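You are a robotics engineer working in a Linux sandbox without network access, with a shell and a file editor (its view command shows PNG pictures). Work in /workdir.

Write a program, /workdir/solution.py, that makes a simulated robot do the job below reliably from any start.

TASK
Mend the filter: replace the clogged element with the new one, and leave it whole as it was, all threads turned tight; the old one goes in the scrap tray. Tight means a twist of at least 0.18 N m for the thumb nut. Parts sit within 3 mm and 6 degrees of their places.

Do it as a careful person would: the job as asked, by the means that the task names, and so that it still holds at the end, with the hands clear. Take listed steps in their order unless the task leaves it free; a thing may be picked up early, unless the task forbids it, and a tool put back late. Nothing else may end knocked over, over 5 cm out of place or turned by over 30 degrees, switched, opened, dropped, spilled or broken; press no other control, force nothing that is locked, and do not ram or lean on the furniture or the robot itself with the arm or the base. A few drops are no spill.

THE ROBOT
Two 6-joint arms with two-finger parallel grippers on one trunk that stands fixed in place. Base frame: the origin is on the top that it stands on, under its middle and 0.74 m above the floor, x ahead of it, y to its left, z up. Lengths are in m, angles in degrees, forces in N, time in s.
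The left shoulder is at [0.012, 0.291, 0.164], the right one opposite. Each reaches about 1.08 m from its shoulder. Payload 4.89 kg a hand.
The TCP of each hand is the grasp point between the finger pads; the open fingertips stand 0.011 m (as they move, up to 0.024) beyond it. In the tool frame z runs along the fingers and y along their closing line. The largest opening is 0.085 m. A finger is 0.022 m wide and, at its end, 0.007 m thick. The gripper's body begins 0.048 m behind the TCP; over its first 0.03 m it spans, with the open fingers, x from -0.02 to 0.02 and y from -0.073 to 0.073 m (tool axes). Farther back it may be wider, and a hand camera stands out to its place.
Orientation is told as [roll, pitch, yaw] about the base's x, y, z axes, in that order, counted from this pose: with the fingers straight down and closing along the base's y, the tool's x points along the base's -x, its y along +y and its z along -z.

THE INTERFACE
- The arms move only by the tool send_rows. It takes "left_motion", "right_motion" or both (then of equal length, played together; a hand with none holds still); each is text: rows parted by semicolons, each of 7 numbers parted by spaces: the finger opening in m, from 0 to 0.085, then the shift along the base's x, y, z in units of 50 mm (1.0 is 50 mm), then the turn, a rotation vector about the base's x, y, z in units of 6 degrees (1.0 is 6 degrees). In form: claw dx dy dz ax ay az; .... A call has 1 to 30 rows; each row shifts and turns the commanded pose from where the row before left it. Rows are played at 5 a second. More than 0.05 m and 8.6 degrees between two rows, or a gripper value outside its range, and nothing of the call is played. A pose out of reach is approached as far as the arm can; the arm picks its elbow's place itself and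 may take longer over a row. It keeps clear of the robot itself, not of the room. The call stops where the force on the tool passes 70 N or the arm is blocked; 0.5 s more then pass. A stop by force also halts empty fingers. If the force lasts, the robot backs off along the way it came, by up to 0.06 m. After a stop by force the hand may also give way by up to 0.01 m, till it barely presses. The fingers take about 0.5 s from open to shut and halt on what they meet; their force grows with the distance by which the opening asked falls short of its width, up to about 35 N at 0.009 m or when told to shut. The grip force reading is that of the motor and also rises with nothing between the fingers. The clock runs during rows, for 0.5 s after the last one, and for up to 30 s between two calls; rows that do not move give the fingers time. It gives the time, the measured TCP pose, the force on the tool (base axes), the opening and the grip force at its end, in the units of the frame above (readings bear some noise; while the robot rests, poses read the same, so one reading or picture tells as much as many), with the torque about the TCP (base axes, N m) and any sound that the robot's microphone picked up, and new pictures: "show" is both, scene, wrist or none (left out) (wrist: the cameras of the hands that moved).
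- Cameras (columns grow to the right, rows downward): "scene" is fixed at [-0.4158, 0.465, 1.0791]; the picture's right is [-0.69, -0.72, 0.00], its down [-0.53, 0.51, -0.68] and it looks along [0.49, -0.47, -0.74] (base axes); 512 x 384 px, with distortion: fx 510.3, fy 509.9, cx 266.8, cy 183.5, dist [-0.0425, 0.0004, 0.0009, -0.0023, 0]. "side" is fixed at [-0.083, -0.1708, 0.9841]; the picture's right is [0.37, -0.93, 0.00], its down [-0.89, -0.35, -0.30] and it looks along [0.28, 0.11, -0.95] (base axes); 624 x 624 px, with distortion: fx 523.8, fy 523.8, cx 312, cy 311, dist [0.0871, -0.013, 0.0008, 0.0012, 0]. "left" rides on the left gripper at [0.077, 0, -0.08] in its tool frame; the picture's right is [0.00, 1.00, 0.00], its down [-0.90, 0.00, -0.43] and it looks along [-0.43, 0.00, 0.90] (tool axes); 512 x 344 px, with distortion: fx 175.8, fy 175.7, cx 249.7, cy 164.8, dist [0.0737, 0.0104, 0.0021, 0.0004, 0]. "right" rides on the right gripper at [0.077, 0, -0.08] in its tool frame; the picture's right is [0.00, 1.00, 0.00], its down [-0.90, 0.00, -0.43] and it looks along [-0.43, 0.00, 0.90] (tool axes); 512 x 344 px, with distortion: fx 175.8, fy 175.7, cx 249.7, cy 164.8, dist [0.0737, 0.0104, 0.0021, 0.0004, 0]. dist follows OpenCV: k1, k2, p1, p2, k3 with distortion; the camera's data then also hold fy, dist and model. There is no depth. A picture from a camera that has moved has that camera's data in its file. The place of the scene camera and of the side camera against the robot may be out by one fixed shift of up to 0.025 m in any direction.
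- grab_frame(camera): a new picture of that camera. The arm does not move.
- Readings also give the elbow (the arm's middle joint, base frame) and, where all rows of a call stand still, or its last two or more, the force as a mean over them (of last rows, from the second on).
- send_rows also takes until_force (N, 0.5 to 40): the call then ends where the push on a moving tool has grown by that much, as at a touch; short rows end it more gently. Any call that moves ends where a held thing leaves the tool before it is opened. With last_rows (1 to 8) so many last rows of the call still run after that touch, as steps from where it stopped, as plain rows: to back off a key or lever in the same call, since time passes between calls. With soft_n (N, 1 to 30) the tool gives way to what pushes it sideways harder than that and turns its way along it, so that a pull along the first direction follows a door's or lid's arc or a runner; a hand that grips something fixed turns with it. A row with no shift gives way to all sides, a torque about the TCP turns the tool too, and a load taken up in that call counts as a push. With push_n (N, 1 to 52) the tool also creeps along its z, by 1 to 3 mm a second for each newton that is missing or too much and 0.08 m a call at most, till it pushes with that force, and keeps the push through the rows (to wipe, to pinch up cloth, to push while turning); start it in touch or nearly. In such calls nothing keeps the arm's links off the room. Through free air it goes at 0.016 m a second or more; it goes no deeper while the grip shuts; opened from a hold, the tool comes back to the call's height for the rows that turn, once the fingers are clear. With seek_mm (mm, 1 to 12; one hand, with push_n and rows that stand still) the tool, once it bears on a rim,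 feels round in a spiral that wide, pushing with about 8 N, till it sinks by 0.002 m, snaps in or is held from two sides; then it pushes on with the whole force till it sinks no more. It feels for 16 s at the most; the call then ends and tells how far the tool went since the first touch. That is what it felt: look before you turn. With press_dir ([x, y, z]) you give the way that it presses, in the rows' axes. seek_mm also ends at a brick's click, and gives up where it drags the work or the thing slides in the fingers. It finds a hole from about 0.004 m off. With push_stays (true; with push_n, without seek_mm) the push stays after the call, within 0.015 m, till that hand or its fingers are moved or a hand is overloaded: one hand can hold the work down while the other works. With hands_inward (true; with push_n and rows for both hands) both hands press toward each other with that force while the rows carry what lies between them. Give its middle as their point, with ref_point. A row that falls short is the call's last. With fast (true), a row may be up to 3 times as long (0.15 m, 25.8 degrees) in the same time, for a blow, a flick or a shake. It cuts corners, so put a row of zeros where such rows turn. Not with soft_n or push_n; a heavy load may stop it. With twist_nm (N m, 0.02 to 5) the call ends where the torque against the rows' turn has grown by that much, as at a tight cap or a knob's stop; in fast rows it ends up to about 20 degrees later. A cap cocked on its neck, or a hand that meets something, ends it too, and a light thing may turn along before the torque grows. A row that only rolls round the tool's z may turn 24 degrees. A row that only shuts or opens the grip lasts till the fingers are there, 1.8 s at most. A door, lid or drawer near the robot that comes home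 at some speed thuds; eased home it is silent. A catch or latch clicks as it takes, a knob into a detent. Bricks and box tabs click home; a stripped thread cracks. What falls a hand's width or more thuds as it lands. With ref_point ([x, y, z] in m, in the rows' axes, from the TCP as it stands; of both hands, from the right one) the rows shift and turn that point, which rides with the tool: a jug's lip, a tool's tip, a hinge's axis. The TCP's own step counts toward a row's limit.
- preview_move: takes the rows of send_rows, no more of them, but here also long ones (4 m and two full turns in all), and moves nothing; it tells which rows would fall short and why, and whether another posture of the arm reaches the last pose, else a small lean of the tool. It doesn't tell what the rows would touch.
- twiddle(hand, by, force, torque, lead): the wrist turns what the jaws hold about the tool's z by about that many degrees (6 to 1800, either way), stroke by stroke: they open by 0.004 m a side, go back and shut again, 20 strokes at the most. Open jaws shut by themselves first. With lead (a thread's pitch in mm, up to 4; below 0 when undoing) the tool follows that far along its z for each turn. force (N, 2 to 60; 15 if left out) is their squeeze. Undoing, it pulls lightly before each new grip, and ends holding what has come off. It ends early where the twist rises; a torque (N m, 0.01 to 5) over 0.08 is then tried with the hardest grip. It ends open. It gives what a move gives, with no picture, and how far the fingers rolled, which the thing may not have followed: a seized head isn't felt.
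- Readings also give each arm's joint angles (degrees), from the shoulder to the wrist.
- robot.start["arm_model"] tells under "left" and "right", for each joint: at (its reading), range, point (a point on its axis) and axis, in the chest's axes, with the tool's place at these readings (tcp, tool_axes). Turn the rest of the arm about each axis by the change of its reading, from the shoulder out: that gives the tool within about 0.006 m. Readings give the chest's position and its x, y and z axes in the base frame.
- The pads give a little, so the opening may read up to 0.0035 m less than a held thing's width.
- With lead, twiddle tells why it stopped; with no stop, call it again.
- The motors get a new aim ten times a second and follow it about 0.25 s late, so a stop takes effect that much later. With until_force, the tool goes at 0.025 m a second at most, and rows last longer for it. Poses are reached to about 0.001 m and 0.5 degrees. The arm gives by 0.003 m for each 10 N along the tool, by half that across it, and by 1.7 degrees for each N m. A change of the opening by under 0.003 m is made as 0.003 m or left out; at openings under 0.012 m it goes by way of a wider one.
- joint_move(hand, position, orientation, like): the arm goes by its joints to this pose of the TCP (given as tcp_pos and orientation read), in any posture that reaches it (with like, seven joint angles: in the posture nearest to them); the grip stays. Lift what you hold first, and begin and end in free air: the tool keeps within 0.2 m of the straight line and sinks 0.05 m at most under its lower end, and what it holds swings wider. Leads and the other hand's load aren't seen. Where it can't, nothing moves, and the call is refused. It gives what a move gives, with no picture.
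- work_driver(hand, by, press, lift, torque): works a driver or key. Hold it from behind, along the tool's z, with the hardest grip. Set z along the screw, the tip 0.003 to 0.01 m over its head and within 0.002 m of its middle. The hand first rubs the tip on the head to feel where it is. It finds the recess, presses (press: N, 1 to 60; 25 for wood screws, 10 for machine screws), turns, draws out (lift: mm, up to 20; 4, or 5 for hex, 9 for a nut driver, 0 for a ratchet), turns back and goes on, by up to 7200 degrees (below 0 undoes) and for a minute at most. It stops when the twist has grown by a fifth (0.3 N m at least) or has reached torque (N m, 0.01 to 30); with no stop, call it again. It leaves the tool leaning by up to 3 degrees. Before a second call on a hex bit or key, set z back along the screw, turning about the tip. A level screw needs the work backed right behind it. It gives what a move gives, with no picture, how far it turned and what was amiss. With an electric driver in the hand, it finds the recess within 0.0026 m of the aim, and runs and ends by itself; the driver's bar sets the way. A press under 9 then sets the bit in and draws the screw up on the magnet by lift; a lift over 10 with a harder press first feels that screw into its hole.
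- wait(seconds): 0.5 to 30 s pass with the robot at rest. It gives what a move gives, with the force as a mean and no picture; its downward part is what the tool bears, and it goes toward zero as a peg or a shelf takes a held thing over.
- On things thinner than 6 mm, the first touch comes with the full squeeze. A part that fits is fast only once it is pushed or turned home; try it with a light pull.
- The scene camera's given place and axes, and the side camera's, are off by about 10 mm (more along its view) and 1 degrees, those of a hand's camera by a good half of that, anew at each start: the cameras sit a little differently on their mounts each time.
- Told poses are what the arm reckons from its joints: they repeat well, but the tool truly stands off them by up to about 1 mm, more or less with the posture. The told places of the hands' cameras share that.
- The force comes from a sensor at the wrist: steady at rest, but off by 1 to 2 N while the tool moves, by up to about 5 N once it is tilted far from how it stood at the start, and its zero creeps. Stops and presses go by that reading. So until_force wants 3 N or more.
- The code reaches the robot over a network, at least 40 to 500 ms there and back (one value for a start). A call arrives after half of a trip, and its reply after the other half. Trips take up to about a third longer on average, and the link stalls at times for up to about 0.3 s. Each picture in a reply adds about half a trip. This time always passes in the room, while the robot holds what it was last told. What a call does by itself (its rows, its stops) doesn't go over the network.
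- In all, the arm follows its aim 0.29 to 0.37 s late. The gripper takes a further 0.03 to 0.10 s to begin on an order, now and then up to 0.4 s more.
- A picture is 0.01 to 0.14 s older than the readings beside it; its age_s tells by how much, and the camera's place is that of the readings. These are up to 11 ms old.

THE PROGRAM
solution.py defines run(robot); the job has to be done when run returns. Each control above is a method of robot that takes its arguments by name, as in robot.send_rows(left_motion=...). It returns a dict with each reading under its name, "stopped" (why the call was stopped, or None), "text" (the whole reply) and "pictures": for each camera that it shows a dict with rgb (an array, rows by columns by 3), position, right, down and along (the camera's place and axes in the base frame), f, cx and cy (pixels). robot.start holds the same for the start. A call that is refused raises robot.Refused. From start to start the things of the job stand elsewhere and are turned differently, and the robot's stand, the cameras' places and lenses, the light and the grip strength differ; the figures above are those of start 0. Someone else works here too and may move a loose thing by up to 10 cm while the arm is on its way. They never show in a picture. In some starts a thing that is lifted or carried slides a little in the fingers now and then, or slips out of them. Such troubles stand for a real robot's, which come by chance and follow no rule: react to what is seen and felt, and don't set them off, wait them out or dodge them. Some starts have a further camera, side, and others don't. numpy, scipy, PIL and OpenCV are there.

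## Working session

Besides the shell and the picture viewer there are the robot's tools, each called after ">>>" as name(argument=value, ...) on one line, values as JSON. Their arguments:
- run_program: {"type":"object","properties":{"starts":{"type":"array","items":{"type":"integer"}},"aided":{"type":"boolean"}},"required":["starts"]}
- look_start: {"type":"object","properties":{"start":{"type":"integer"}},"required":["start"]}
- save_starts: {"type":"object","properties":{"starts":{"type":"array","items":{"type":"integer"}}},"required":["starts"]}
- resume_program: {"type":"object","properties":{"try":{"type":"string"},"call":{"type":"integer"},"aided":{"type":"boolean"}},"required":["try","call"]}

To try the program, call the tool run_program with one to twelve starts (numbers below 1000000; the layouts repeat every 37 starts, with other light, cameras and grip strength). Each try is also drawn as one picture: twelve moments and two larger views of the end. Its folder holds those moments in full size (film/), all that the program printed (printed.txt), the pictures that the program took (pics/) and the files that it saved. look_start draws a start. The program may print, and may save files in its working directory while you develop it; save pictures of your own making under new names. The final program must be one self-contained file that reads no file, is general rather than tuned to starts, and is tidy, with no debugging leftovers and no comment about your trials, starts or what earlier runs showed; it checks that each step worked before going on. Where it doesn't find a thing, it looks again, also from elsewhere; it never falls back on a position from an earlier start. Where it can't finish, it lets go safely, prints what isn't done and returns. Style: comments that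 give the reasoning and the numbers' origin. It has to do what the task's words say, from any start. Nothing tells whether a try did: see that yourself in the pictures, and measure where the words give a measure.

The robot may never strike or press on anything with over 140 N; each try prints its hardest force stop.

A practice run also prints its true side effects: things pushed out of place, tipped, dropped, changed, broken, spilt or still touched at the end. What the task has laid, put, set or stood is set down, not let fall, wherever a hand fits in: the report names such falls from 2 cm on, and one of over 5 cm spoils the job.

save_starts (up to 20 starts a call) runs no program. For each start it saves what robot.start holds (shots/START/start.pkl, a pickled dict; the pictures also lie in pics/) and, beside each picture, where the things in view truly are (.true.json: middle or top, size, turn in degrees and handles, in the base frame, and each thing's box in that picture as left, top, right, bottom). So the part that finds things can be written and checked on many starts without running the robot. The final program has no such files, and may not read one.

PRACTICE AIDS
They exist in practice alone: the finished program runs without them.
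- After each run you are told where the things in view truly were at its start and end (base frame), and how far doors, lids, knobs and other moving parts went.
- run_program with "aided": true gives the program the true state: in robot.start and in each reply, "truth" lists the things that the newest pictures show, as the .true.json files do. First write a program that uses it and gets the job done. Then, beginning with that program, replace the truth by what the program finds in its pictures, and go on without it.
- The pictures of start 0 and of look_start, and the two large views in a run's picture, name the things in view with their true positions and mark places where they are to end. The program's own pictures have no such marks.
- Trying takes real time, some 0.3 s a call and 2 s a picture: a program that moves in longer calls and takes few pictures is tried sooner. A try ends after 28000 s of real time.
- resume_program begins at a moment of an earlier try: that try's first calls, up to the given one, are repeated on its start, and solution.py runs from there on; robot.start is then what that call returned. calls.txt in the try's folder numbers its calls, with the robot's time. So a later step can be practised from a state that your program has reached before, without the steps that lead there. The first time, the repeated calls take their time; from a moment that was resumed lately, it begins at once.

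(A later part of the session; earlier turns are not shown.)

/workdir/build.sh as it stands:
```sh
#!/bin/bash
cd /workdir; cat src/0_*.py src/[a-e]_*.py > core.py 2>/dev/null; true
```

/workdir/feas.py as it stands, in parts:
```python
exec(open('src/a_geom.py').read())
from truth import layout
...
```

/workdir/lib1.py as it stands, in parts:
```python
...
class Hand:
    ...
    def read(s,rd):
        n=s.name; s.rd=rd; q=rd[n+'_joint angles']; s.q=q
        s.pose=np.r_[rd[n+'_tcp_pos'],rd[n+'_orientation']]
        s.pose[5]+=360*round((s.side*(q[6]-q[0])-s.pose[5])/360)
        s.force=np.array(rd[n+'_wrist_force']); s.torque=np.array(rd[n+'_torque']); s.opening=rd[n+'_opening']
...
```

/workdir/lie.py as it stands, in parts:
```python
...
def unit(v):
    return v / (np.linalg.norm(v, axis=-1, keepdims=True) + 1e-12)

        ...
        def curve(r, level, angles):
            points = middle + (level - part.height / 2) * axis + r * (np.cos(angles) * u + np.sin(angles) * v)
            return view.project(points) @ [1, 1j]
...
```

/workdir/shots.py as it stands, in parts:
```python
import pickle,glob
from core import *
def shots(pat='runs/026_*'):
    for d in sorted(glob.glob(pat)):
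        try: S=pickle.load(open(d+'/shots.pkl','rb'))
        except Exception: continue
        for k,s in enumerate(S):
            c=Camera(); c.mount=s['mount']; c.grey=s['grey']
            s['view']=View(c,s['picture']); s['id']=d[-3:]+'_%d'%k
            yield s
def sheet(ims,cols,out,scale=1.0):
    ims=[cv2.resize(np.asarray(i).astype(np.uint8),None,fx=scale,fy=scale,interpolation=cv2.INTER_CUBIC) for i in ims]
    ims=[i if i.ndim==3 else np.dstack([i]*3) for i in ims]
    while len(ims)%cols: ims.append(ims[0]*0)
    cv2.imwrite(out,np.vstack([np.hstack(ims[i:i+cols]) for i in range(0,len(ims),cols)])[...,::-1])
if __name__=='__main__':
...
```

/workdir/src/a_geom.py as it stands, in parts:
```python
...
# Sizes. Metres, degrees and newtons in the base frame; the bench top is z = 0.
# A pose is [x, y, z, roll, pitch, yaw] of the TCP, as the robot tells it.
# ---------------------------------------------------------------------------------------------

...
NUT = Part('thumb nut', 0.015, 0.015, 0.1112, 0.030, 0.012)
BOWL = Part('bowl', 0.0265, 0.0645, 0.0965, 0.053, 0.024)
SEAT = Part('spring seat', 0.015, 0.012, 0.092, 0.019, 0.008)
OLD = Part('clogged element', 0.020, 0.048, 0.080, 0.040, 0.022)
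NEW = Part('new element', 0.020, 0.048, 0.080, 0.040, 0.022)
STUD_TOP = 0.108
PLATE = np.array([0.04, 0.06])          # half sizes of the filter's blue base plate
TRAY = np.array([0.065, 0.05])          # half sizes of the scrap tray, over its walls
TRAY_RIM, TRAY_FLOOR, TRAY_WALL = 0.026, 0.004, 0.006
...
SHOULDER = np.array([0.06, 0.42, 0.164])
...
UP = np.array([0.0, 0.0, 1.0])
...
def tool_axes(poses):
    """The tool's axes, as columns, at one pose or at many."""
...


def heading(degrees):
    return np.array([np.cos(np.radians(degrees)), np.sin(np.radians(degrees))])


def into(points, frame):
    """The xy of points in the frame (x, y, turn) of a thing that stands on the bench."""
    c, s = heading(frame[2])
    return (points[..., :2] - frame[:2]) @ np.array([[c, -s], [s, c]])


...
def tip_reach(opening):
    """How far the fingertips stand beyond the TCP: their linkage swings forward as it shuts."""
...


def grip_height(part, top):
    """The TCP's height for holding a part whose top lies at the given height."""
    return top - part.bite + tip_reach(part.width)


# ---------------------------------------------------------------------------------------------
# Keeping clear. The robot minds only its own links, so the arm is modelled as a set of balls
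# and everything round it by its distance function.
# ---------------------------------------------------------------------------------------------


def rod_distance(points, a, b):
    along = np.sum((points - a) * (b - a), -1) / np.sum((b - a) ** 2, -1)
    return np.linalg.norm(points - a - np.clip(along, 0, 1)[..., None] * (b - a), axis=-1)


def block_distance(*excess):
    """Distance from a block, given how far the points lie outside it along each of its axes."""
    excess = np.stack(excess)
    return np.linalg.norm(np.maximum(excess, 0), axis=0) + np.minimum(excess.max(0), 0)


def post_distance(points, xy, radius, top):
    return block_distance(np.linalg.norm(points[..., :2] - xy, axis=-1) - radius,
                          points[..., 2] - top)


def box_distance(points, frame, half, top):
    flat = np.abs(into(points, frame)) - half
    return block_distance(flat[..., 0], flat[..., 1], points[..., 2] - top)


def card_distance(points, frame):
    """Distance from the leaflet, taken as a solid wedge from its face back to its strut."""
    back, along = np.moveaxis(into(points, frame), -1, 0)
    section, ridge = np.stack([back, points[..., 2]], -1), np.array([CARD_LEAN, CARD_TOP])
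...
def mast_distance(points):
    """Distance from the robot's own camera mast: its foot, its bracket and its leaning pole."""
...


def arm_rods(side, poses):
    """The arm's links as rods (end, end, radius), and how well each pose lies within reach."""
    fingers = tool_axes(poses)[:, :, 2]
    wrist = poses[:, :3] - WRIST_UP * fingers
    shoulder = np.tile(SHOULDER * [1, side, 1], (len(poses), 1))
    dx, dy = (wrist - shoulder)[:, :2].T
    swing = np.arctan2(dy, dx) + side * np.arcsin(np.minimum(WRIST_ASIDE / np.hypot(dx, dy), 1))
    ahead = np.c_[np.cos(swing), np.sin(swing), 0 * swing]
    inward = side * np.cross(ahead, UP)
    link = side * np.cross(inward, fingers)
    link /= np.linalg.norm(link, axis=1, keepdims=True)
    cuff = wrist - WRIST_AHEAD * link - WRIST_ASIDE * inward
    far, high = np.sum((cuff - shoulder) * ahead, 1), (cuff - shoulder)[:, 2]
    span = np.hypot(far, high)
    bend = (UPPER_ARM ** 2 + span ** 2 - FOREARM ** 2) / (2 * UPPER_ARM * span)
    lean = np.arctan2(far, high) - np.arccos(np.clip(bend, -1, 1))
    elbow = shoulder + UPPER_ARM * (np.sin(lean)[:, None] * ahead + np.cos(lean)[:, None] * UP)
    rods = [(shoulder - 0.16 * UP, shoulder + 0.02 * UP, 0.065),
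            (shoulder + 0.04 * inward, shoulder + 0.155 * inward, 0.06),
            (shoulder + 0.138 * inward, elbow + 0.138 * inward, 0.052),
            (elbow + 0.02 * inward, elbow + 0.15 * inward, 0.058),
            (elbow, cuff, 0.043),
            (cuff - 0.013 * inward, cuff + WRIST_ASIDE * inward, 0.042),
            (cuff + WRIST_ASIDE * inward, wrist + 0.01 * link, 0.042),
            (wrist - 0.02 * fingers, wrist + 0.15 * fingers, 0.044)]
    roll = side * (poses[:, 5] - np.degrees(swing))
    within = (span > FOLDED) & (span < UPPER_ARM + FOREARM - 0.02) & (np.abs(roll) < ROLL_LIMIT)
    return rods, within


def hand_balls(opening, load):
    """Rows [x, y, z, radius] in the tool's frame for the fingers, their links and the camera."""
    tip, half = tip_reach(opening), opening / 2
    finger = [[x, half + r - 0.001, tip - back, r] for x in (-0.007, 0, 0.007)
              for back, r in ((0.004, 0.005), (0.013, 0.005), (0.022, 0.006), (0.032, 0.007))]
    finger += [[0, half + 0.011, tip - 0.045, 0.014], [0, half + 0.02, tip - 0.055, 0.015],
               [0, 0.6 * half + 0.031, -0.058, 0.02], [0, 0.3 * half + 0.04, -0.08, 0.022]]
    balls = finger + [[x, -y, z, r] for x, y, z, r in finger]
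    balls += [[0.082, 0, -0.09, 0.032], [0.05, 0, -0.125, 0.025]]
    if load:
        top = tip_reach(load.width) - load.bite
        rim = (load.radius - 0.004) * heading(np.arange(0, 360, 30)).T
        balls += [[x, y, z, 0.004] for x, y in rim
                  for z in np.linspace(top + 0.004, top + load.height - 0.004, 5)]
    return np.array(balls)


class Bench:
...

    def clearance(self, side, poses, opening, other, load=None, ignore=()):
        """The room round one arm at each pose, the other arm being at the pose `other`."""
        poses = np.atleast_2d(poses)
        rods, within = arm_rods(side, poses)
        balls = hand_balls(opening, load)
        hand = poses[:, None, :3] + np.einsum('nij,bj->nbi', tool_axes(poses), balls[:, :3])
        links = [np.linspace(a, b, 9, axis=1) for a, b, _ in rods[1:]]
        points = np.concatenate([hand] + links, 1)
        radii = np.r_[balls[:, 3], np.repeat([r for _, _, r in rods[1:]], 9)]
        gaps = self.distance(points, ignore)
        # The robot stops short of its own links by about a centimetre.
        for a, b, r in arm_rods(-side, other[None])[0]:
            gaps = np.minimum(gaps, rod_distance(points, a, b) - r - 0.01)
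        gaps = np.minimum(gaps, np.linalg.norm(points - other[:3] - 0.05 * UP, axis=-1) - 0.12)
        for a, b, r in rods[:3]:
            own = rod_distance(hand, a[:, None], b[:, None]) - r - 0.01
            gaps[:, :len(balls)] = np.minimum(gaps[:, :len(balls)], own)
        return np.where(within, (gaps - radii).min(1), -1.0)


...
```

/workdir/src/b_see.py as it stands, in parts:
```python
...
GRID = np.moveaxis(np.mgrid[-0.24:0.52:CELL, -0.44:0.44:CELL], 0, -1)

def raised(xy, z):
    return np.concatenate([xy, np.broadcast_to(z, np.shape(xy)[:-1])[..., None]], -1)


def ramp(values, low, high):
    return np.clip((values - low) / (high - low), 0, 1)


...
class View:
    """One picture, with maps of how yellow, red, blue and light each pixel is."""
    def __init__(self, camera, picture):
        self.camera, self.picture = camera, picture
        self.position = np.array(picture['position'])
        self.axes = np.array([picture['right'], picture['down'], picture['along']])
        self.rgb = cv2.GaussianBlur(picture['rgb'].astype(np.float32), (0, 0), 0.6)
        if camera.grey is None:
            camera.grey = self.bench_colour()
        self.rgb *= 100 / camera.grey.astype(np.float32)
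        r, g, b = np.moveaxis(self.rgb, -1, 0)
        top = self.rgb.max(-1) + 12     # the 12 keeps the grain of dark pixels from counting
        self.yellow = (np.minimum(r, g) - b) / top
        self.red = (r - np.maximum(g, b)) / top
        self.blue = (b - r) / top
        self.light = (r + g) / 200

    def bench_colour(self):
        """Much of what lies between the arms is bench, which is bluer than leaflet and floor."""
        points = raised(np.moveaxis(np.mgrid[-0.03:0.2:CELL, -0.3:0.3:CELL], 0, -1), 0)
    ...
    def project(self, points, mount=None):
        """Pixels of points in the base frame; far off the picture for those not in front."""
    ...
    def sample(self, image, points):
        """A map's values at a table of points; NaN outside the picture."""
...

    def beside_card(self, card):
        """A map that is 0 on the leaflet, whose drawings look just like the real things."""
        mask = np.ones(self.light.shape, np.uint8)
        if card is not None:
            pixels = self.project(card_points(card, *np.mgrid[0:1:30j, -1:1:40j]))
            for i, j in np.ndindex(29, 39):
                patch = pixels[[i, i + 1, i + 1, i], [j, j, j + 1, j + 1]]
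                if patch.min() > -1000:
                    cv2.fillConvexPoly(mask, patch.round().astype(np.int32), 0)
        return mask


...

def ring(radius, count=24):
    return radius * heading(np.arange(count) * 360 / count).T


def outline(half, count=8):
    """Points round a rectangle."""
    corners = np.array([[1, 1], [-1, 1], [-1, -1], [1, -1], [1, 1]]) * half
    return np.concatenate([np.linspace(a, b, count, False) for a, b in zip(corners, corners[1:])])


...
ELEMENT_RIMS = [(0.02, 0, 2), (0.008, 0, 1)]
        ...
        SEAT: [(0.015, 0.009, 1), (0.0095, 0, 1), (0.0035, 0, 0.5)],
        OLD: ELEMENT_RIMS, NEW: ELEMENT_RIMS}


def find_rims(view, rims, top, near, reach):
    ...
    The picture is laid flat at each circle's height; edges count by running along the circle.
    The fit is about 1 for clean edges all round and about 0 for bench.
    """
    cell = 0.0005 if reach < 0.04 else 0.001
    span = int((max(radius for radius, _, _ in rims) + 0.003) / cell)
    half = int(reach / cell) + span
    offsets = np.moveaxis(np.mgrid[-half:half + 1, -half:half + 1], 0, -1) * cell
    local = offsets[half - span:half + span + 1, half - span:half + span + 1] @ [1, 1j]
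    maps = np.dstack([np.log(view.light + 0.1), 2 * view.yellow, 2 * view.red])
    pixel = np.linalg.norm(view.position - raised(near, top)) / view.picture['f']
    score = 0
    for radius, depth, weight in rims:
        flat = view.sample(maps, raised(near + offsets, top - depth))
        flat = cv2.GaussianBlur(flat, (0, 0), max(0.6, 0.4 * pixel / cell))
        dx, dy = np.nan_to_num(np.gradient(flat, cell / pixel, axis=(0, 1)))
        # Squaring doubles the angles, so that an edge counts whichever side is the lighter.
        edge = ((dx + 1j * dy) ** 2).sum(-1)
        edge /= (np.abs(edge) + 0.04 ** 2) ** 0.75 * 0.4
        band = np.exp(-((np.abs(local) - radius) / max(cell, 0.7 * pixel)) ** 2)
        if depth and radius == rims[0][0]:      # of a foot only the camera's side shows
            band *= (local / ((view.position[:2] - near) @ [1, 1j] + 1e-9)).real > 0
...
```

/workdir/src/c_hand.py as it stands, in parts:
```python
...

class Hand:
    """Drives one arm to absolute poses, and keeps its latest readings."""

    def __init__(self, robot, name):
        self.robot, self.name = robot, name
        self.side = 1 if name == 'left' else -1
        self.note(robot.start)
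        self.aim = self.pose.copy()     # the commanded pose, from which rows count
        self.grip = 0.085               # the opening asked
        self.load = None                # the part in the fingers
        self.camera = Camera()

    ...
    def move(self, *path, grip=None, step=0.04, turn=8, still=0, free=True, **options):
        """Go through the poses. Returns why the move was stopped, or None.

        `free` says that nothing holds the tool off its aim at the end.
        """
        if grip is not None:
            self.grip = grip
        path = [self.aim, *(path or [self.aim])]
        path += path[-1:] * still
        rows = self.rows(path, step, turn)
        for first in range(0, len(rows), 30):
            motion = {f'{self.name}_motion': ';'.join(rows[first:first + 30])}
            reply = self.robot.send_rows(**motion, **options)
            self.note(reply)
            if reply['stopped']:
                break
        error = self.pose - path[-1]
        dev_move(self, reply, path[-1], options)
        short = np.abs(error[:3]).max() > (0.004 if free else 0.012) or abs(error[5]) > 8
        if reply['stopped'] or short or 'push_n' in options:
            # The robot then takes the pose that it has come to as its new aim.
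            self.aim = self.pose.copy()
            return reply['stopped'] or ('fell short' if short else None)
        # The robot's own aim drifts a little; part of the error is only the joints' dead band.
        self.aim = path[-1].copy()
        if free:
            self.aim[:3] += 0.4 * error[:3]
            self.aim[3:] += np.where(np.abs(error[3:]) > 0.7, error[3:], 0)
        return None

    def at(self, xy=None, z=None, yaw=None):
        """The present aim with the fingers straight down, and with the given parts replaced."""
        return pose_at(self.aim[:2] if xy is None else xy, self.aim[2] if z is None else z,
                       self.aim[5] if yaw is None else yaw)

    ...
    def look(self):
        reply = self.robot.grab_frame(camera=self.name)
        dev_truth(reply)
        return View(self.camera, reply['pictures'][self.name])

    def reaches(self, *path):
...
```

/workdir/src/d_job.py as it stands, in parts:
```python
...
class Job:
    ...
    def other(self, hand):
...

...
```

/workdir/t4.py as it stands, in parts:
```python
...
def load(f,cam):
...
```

```bash
cd /workdir; cp -r src src_v1; python - <<'EOF'
p='src/a_geom.py'; s=open(p).read()
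s=s.replace('''# A pose is [x, y, z, roll, pitch, yaw] of the TCP, as the robot tells it.
''','''# A pose is [x, y, z, roll, pitch, yaw] of the TCP; a positive pitch raises the hand's camera.
# A lie is [x, y, z] of a part's middle and then its axis, from its foot to its top.
''')
s=s.replace('''PLATE = np.array([0.04, 0.06])          # half sizes of the filter's blue base plate
''','''HOUSING_RADIUS, HOUSING_TOP = 0.031, 0.036
PLATE = np.array([0.04, 0.06])          # half sizes of the filter's blue base plate
PLATE_TOP, BOLT_TOP, PIPE_TOP = 0.006, 0.012, 0.025
''')
s=s.replace('''def heading(degrees):''','''def unit(vectors):
    return vectors / (np.linalg.norm(vectors, axis=-1, keepdims=True) + 1e-12)


def heading(degrees):''')
s=s.replace('''def into(points, frame):''','''def ring(radius, count=24):
    return radius * heading(np.arange(count) * 360 / count).T


def raised(xy, z):
    return np.concatenate([xy, np.broadcast_to(z, np.shape(xy)[:-1])[..., None]], -1)


def into(points, frame):''')
s=s.replace('''    return top - part.bite + tip_reach(part.width)

''','''    return top - part.bite + tip_reach(part.width)


def standing(part, xy, top=None):
    """The lie of an upright part: on the bench, unless the height of its top is given."""
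    return np.r_[xy, (top or part.height) - part.height / 2, UP]


def top_of(part, lie):
    return lie[2] + part.height / 2


def rest_height(part, axes):
    """How high the middle of a part is above what it rests on, with its axis so tilted."""
    up = axes[..., 2]
    across = np.sqrt(np.maximum(1 - up ** 2, 0))
    rims = [(part.radius, 0), (part.width / 2, part.height)]
    return np.max([r * across + (part.height / 2 - level) * up for r, level in rims], 0)


@dataclass
class Load:
    """A part in the fingers."""
    part: Part
    width: float        # between the pads
    lie: np.ndarray     # in the tool's frame

    @classmethod
    def by_top(cls, part):
        depth = tip_reach(part.width) - part.bite + part.height / 2
        return cls(part, part.width, np.array([0, 0, depth, 0, 0, -1.0]))

''')
s=s.replace('''def box_distance(''','''def part_distance(points, part, lie):
    along = (points - lie[:3]) @ lie[3:]
    across = np.linalg.norm(points - lie[:3] - along[..., None] * lie[3:], axis=-1)
    return block_distance(across - part.radius, np.abs(along) - part.height / 2)


def box_distance(''')
s=s.replace('''    fingers = tool_axes(poses)[:, :, 2]
''','''    camera, _, fingers = np.moveaxis(tool_axes(poses), -1, 0)
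''')
s=s.replace('''    link = side * np.cross(inward, fingers)
    link /= np.linalg.norm(link, axis=1, keepdims=True)
''','''    link = unit(side * np.cross(inward, fingers))
''')
s=s.replace('''    roll = side * (poses[:, 5] - np.degrees(swing))
''','''    roll = np.arctan2(np.sum(np.cross(link, camera) * fingers, 1), -np.sum(link * camera, 1))
    roll = np.degrees(roll)
    roll += 360 * np.round((poses[:, 5] - np.degrees(swing) - roll) / 360)
''')
a=s.index("def hand_balls"); b=s.index("    def clearance(self")
s=s[:a]+'''def finger_balls(opening):
    """Rows [x, y, z, radius] in the tool's frame: for the two fingers, and for their links."""
    tip, half = tip_reach(opening), opening / 2
    finger = [[x, half + r - 0.001, tip - back, r] for x in (-0.007, 0, 0.007)
              for back, r in ((0.004, 0.005), (0.013, 0.005), (0.022, 0.006), (0.032, 0.007))]
    links = [[0, half + 0.011, tip - 0.045, 0.014], [0, half + 0.02, tip - 0.055, 0.015],
             [0, 0.6 * half + 0.031, -0.058, 0.02], [0, 0.3 * half + 0.04, -0.08, 0.022]]
    return [balls + [[x, -y, z, r] for x, y, z, r in balls] for balls in (finger, links)]


def hand_balls(opening, load):
    """The balls of the whole hand, and how many of them, counted from the first, work low down."""
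    low, links = finger_balls(opening)
    if load:
        part, middle, axis = load.part, load.lie[:3], load.lie[3:]
        rim = ring(part.radius - 0.004, 12) @ np.linalg.svd(axis[None])[2][1:]
        levels = np.linspace(-1, 1, 5) * (part.height / 2 - 0.004)
        low += [[*(middle + level * axis + point), 0.004] for point in rim for level in levels]
    camera = [[0.082, 0, -0.09, 0.032], [0.05, 0, -0.125, 0.025]]
    return np.array(low + links + camera), len(low)


class Bench:
    """What stands on the bench, as far as it is known."""

    def __init__(self):
        self.card = self.tray = self.plate = None   # frames (x, y, turn)
        self.lies = {}                              # of the parts that are not in a hand

    def on_stud(self, lie):
        return np.linalg.norm(lie[:2] - self.plate[:2]) < 0.008 and lie[5] > 0.9

    def in_tray(self, points, inset=0.0):
        return (np.abs(into(points, self.tray)) < TRAY - TRAY_WALL - inset).all(-1)

    def floor(self, part, xy):
        """The height of what this part would rest on at these places."""
        off = np.linalg.norm(xy - self.plate[:2], axis=-1)
        tops = [TRAY_FLOOR * self.in_tray(xy), HOUSING_TOP * (off < HOUSING_RADIUS),
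                PLATE_TOP * (np.abs(into(xy, self.plate)) < PLATE).all(-1)]
        tops += [other.home * (off < other.radius) for other, lie in self.lies.items()
                 if self.on_stud(lie)]
        return np.where(off < 0.005, part.home - part.height, np.max(tops, 0))

    def distance(self, points, ignore=()):
        """From the nearest thing; `ignore` may name parts, 'tray' and 'filter' (with its parts)."""
        gaps = [mast_distance(points)]
        if self.card is not None:
            gaps.append(card_distance(points, self.card) - 0.004)   # its place is less sure
        if self.tray is not None and 'tray' not in ignore:
            hollow = box_distance(points, self.tray, TRAY - TRAY_WALL, 1)
            gaps.append(np.maximum(box_distance(points, self.tray, TRAY, TRAY_RIM), -hollow))
        if self.plate is not None and 'filter' not in ignore:
            gaps += [box_distance(points, self.plate, PLATE + 0.002, BOLT_TOP),
                     box_distance(points, self.plate, [0.01, PLATE[1] + 0.002], PIPE_TOP),
                     post_distance(points, self.plate[:2], HOUSING_RADIUS, HOUSING_TOP),
                     post_distance(points, self.plate[:2], 0.004, STUD_TOP)]
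        gaps += [part_distance(points, part, lie) for part, lie in self.lies.items()
                 if part not in ignore and not ('filter' in ignore and self.on_stud(lie))]
        return np.min(gaps, 0)

'''+s[b:]
s=s.replace('''        """The room round one arm at each pose, the other arm being at the pose `other`."""
''','''        """The room round one arm at each pose, the other arm being at the pose `other`.

        With 'bench' in `ignore` the fingers and their load may go down to the bench.
        """
''')
s=s.replace("        balls = hand_balls(opening, load)\n","        balls, low = hand_balls(opening, load)\n")
s=s.replace('''        # The robot stops short of its own''','''        first = low if 'bench' in ignore else 0
        gaps[:, first:] = np.minimum(gaps[:, first:], points[:, first:, 2])
        # The robot stops short of its own''')
open(p,'w').write(s)

p='src/b_see.py'; s=open(p).read()
s=s.replace('''def raised(xy, z):
    return np.concatenate([xy, np.broadcast_to(z, np.shape(xy)[:-1])[..., None]], -1)


''','')
s=s.replace('''def ring(radius, count=24):
    return radius * heading(np.arange(count) * 360 / count).T


''','')
s=s.replace('''        self.light = (r + g) / 200
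''','''        self.light = (r + g) / 200
        self.shades = np.dstack([np.log(self.light + 0.1), 2 * self.yellow, 2 * self.red])
        self.clear = np.ones(self.light.shape, np.uint8)    # 0 where the fingers are in the way
''')
s=s.replace('''    def beside_card(self, card):
        """A map that is 0 on the leaflet, whose drawings look just like the real things."""
        mask = np.ones(self.light.shape, np.uint8)
''','''    def hide(self, middles, radii):
        """Mark what lies behind these balls as not seen."""
        for middle, radius in zip(middles, radii):
            rim = self.project(middle + ring(radius, 12) @ np.linalg.svd([middle - self.position])[2][1:])
            if rim.min() > -1000:
                cv2.fillConvexPoly(self.clear, rim.round().astype(np.int32), 0)

    def beside_card(self, card):
        """A map that is 0 on the leaflet too, whose drawings look just like the real things."""
        mask = self.clear.copy()
''')
s=s.replace('''    maps = np.dstack([np.log(view.light + 0.1), 2 * view.yellow, 2 * view.red])
''','')
s=s.replace("flat = view.sample(maps,","flat = view.sample(view.shades,")
s=s.replace('''        OLD: ELEMENT_RIMS, NEW: ELEMENT_RIMS}
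''','''        OLD: ELEMENT_RIMS, NEW: ELEMENT_RIMS}
HOUSING_RIMS = [(HOUSING_RADIUS, 0, 1), (0.0275, 0, 1), (0.021, 0.004, 1)]
''')
s+='''

# A part as it shows from any side: its widest drum (radius, from, to, counted from its foot), and
# circles (radius, level, the end from which it shows). The bowl's cap shows through its wall.
ELEMENT_SHAPE = (0.02, 0, 0.048), [(0.008, 0, -1), (0.008, 0.048, 1)]
SHAPES = {NUT: ((0.0145, 0, 0.015), [(0.0034, 0, -1), (0.0034, 0.015, 1)]),
          BOWL: ((0.0262, 0, 0.064), [(0.0135, 0.064, 0), (0.0038, 0.064, 0)]),
          SEAT: ((0.015, 0, 0.0025), [(0.0035, 0, -1), (0.0095, 0.012, 1), (0.0035, 0.012, 1)]),
          OLD: ELEMENT_SHAPE, NEW: ELEMENT_SHAPE}


def colour_of(part, view):
    """A map of how well each pixel's colour suits a part."""
    if part is NUT:     # black, but it shines: only darker than the bench round it
        bench = cv2.medianBlur(np.uint8(np.clip(80 * view.light, 1, 255)), 61) / 80
        return ramp(-view.light / bench, -0.95, -0.6) * ramp(-np.abs(view.blue), -0.22, -0.12)
    if part is OLD:     # brown to black
        return np.maximum(ramp(-view.light, -0.35, -0.2), ramp(view.yellow, 0.04, 0.1))
    return ramp(view.yellow, 0.05, 0.2) if part is BOWL else ramp(view.yellow, 0.15, 0.3)


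class Likeness:
    """Tells how well a view shows a part at given lies: about 0 for bench and 1 at best."""

    def __init__(self, view, part, card):
        self.view, self.part = view, part
        dy, dx = np.gradient(view.shades, axis=(0, 1))
        edge = ((dx + 1j * dy) ** 2).sum(-1)
        edge /= ndimage.maximum_filter(np.abs(edge), 5) + 0.04 ** 2     # faint edges count as well
        maps = np.dstack([edge.real, edge.imag, colour_of(part, view)])
        maps *= view.beside_card(card)[..., None]
        self.maps = cv2.GaussianBlur(maps.astype(np.float32), (0, 0), 0.8)

    def at(self, pixels):
        x, y = pixels.real.astype(np.float32), pixels.imag.astype(np.float32)
        return cv2.remap(self.maps, x, y, cv2.INTER_LINEAR)

    def curves(self, lies):
        """The part's edges as rows of complex pixels, each with a weight; its outline first."""
        (radius, low, high), circles = SHAPES[self.part]
        middle, axis = lies[:, None, :3], lies[:, None, 3:]
        above = np.sum((self.view.position - middle) * axis, -1, keepdims=True)
        aside = self.view.position - middle - above * axis
        u, v = unit(aside), np.cross(axis, unit(aside))

        def arc(r, level, about, half, count):
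            angles = about + half * np.linspace(-1, 1, count)[:, None]
            points = r * (np.cos(angles) * u + np.sin(angles) * v)
            return self.view.project(points + middle + (level - self.part.height / 2) * axis) @ [1, 1j]

        # Of the drum's wall the camera sees this far round, to either side.
        wall = np.arccos(radius / np.maximum(np.linalg.norm(aside, axis=-1, keepdims=True), radius))
        near, far = np.where(above > 0, high, low), np.where(above > 0, low, high)
        back, front = arc(radius, near, np.pi, np.pi - wall, 13), arc(radius, far, 0, wall, 9)
        outline = np.hstack([back, np.linspace(back[:, -1], front[:, 0], 6, axis=1)[:, 1:-1],
                             front, np.linspace(front[:, -1], back[:, 0], 6, axis=1)[:, 1:]])
        return [(outline, 1), (arc(radius, near, 0, wall, 9), 0.5)] + [
            (arc(r, level, 0, np.pi, 13), above[:, 0] * end >= 0) for r, level, end in circles]

    def __call__(self, lies):
        curves = self.curves(lies)
        points = np.hstack([(curve[:, 1:] + curve[:, :-1]) / 2 for curve, _ in curves])
        steps = np.hstack([np.diff(curve) * weight for curve, weight in curves]) + 1e-9
        normal, share = 1j * steps / np.abs(steps), np.abs(steps)
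        share /= share.sum(1, keepdims=True)
        along = (self.at(points) @ [1, 1j, 0] * normal.conj() ** 2).real
        edges = np.sum(along * share, 1)
        # Edges that all run one way belong to something straight.
        edges -= 0.5 * np.abs(np.sum((along - edges[:, None]) * share * normal ** 2, 1))
        # The colour has to be there 2.5 pixels inside the outline, and not as far outside.
        points, normal, share = (a[:, :curves[0][0].shape[1] - 1] for a in (points, normal, share))
        middle = points.mean(1, keepdims=True)
        out = 2.5 * normal * np.sign(((points - middle) * normal.conj()).real)
        colour = (self.at(points - out) + self.at((points + middle) / 2)) / 2 - self.at(points + out)
        return edges + 0.4 * np.sum(colour[..., 2] * share, 1) / share.sum(1)


def resting_lies(part, cells, bench):
    """The lies in which a part can come to rest at these places: on either end or on its side."""
    tilt = np.radians(122 if part is SEAT else 90)      # the seat leans on its narrower top
    turns = np.arange(0, 360, 20)
    axes = np.r_[[UP, -UP], raised(np.sin(tilt) * heading(turns).T, np.cos(tilt))]
    cells, axes = np.repeat(cells, len(axes), 0), np.tile(axes, (len(cells), 1))
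    return np.c_[cells, bench.floor(part, cells) + rest_height(part, axes), axes]


def best_lie(views, part, lies, bench):
    """The lie, at or near one of the given ones, that fits the views best, and that fit."""
    likenesses = [Likeness(view, part, bench.card) for view in views]

    def fit(lies):
        batches = np.array_split(lies, len(lies) // 5000 + 1)
        return np.mean([np.concatenate([like(b) for b in batches]) for like in likenesses], 0)

    # The best few of each tilt are shaken, ever more gently, into whatever fits better.
    fits = fit(lies)
    lies = np.concatenate([lies[np.argsort(-np.where(lies[:, 5] == up, fits, -9))[:8]]
                           for up in np.unique(lies[:, 5])])
    random = np.random.default_rng(0)
    for size in np.geomspace(1, 0.1, 20):
        tries = random.normal(0, size, (len(lies), 60, 6)) * [0.003, 0.003, 0.003, 0.15, 0.15, 0.15]
        tries[:, 0] = 0
        tries += lies[:, None]
        tries[..., 3:] = unit(tries[..., 3:])
        least = bench.floor(part, tries[..., :2]) + rest_height(part, tries[..., 3:])
        # One view cannot tell the height.
        tries[..., 2] = least if len(views) == 1 else np.maximum(tries[..., 2], least - 0.003)
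        fits = fit(tries.reshape(-1, 6)).reshape(len(lies), -1)
        lies, fits = tries[np.arange(len(lies)), fits.argmax(1)], fits.max(1)
    return lies[fits.argmax()], fits.max()


def find_part(view, part, bench, but_not=()):
    """Where on the whole bench one view shows a part best, and that fit."""
    colour = ndimage.maximum_filter(colour_of(part, view) * view.beside_card(bench.card), 9)
    cells = GRID[view.sample(colour, raised(GRID, part.height / 2)) > 0.15]
    cells = cells[bench.distance(raised(cells, 0.012), ['tray', 'filter']) > 0.008]
    cells = np.r_[cells, [bench.plate[:2]]]
    feet = SHOULDER[:2] * [[1, 1], [1, -1]]
    for xy, radius in [(foot, 0.08) for foot in feet] + [(lie[:2], 0.02) for lie in but_not]:
        cells = cells[np.linalg.norm(cells - xy, axis=1) > radius]
    if not len(cells):
        return None, 0
    return best_lie([view], part, resting_lies(part, cells, bench), bench)
'''
open(p,'w').write(s)

p='src/c_hand.py'; s=open(p).read()
s=s.replace('''class Hand:''','''class Mishap(Exception):
    """A step went wrong with a part; it may be tried again once that part has been found."""


class Hand:''')
s=s.replace('''        self.load = None                # the part in the fingers
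''','''        self.pitch = 0.0                # as last asked
        self.load = None
''')
s=s.replace('''        path = [self.aim, *(path or [self.aim])]
''','''        if path:
            self.pitch = path[-1][4]
        path = [self.aim, *(path or [self.aim])]
''')
s=s.replace('''            self.aim[:3] += 0.4 * error[:3]
''','''            self.aim[:3] += error[:3] - 0.6 * np.clip(error[:3], -0.001, 0.001)
''')
s=s.replace('''        """The present aim with the fingers straight down, and with the given parts replaced."""''','''        """The present aim with the given parts replaced."""''')
s=s.replace('''self.aim[5] if yaw is None else yaw)''','''self.aim[5] if yaw is None else yaw, self.pitch)''')
s=s.replace('''        return View(self.camera, reply['pictures'][self.name])
''','''        view = View(self.camera, reply['pictures'][self.name])
        balls = np.concatenate(finger_balls(self.opening))
        view.hide(self.pose[:3] + balls[:, :3] @ tool_axes(self.pose).T, balls[:, 3] + 0.004)
        dev_view(view, reply)
        return view
''')
open(p,'w').write(s)
EOF
cat > t5.py <<'EOF'
from shots import *
import time,sys
PARTS={p.name:p for p in (NUT,BOWL,SEAT,OLD,NEW)}
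res={}
STACK=[[OLD,SEAT],[OLD],[],[],[NEW],[NEW,SEAT],[NEW,SEAT,BOWL]]
STACK=[[OLD,SEAT,BOWL],[OLD,SEAT],[OLD],[],[NEW],[NEW,SEAT],[NEW,SEAT,BOWL]]
ims=[]
for s in list(shots())[::2]:
    if s['id'] in('127_6','113_1','131_6'): continue
    v=s['view']; k=int(s['id'][-1])
    op=[0.048,0.071,0.037,0.058,0.058,0.037,0.071][k]
    balls=np.concatenate(finger_balls(op)); v.hide(s['pose'][:3]+balls[:,:3]@tool_axes(s['pose']).T,balls[:,3]+0.004)
    if len(ims)<4: ims.append(v.picture['rgb']*(0.5+0.5*v.clear[...,None])+60*(1-v.clear[...,None])*[1,0,0])
    for name,xy in s['standing'].items():
        part=PARTS[name]
        b=Bench(); b.card=s['card']; b.tray=s['tray']; b.plate=s['plate']; b.lies={PARTS[n]:standing(PARTS[n],p) for n,p in s['standing'].items() if n!=name}
        for p in STACK[k]: b.lies[p]=standing(p,b.plate[:2],p.home)
        t=time.time()
        lie,fit=find_part(v,part,b)
        t=time.time()-t
        l2,f2=find_part(v,part,b,[np.r_[xy+d,0] for d in np.r_[ring(0.02,6),[[0,0]]]])
        res.setdefault(name,[]).append((s['id'],fit,f2,np.linalg.norm(lie[:2]-xy)*1000,lie[5],t,l2[:3].round(2).tolist()))
sheet(ims,2,'v/a.png')
for name,r in res.items():
    a=np.array([x[1:6] for x in r])
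    print(name,len(r),'true min/med',a[:,0].min().round(2),np.median(a[:,0]).round(2),'false max/med',a[:,1].max().round(2),np.median(a[:,1]).round(2),'err max',a[:,2].max().round(1),'t',a[:,4].mean().round(1))
    for x in r:
        if x[1]<x[2]+0.12 or x[3]>10: print('   ',x[0],np.round(x[1:5],2),x[6])
EOF
./build.sh; python t5.py
```

```text
new element 23 true min/med 0.73 0.89 false max/med 0.87 0.65 err max 175.6 t 0.5
    123_0 [0.73 0.64 3.95 0.99] [0.16, -0.01, 0.12]
    125_0 [  0.73   0.73 175.61  -0.95] [0.16, -0.01, 0.13]
    126_3 [0.87 0.87 2.97 1.  ] [0.03, 0.22, 0.03]
    131_0 [ 0.91  0.79  6.11 -0.99] [0.08, 0.18, 0.03]
    133_2 [ 0.87  0.87  3.88 -0.99] [0.02, 0.17, 0.03]
thumb nut 38 true min/med 0.58 0.68 false max/med 0.59 0.47 err max 589.7 t 1.3
    123_2 [0.6  0.48 1.36 1.  ] [-0.22, 0.39, 0.02]
    127_0 [ 5.9000e-01  5.9000e-01  5.8908e+02 -9.0000e-02] [-0.21, 0.35, 0.02]
    127_2 [ 5.8000e-01  5.8000e-01  5.8923e+02 -4.0000e-02] [-0.21, 0.35, 0.02]
    127_4 [ 5.8000e-01  5.8000e-01  5.8968e+02 -1.1000e-01] [-0.21, 0.35, 0.02]
bowl 27 true min/med 0.54 0.84 false max/med 0.64 0.5 err max 113.9 t 1.6
    131_4 [  0.54   0.54 113.9    0.96] [0.15, 0.09, 0.07]
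spring seat 17 true min/med 0.86 0.97 false max/med 0.72 0.67 err max 8.5 t 0.7
clogged element 20 true min/med 0.69 0.75 false max/med 0.83 0.59 err max 5.0 t 1.8
    123_4 [ 0.8   0.71  4.62 -0.99] [0.16, -0.01, 0.11]
    125_4 [0.78 0.69 3.23 0.99] [0.14, -0.01, 0.06]
    125_6 [0.79 0.67 3.36 0.99] [0.16, -0.01, 0.13]
    126_3 [ 0.83  0.83  2.74 -1.  ] [0.03, 0.22, 0.02]
    127_4 [ 0.74  0.69  2.55 -1.  ] [0.16, -0.01, 0.11]
    130_5 [ 0.7   0.67  3.38 -0.99] [0.16, -0.01, 0.11]
    131_4 [0.69 0.57 1.99 0.99] [0.16, 0.08, 0.11]
    133_6 [0.72 0.63 0.37 0.99] [0.16, 0.08, 0.13]
```

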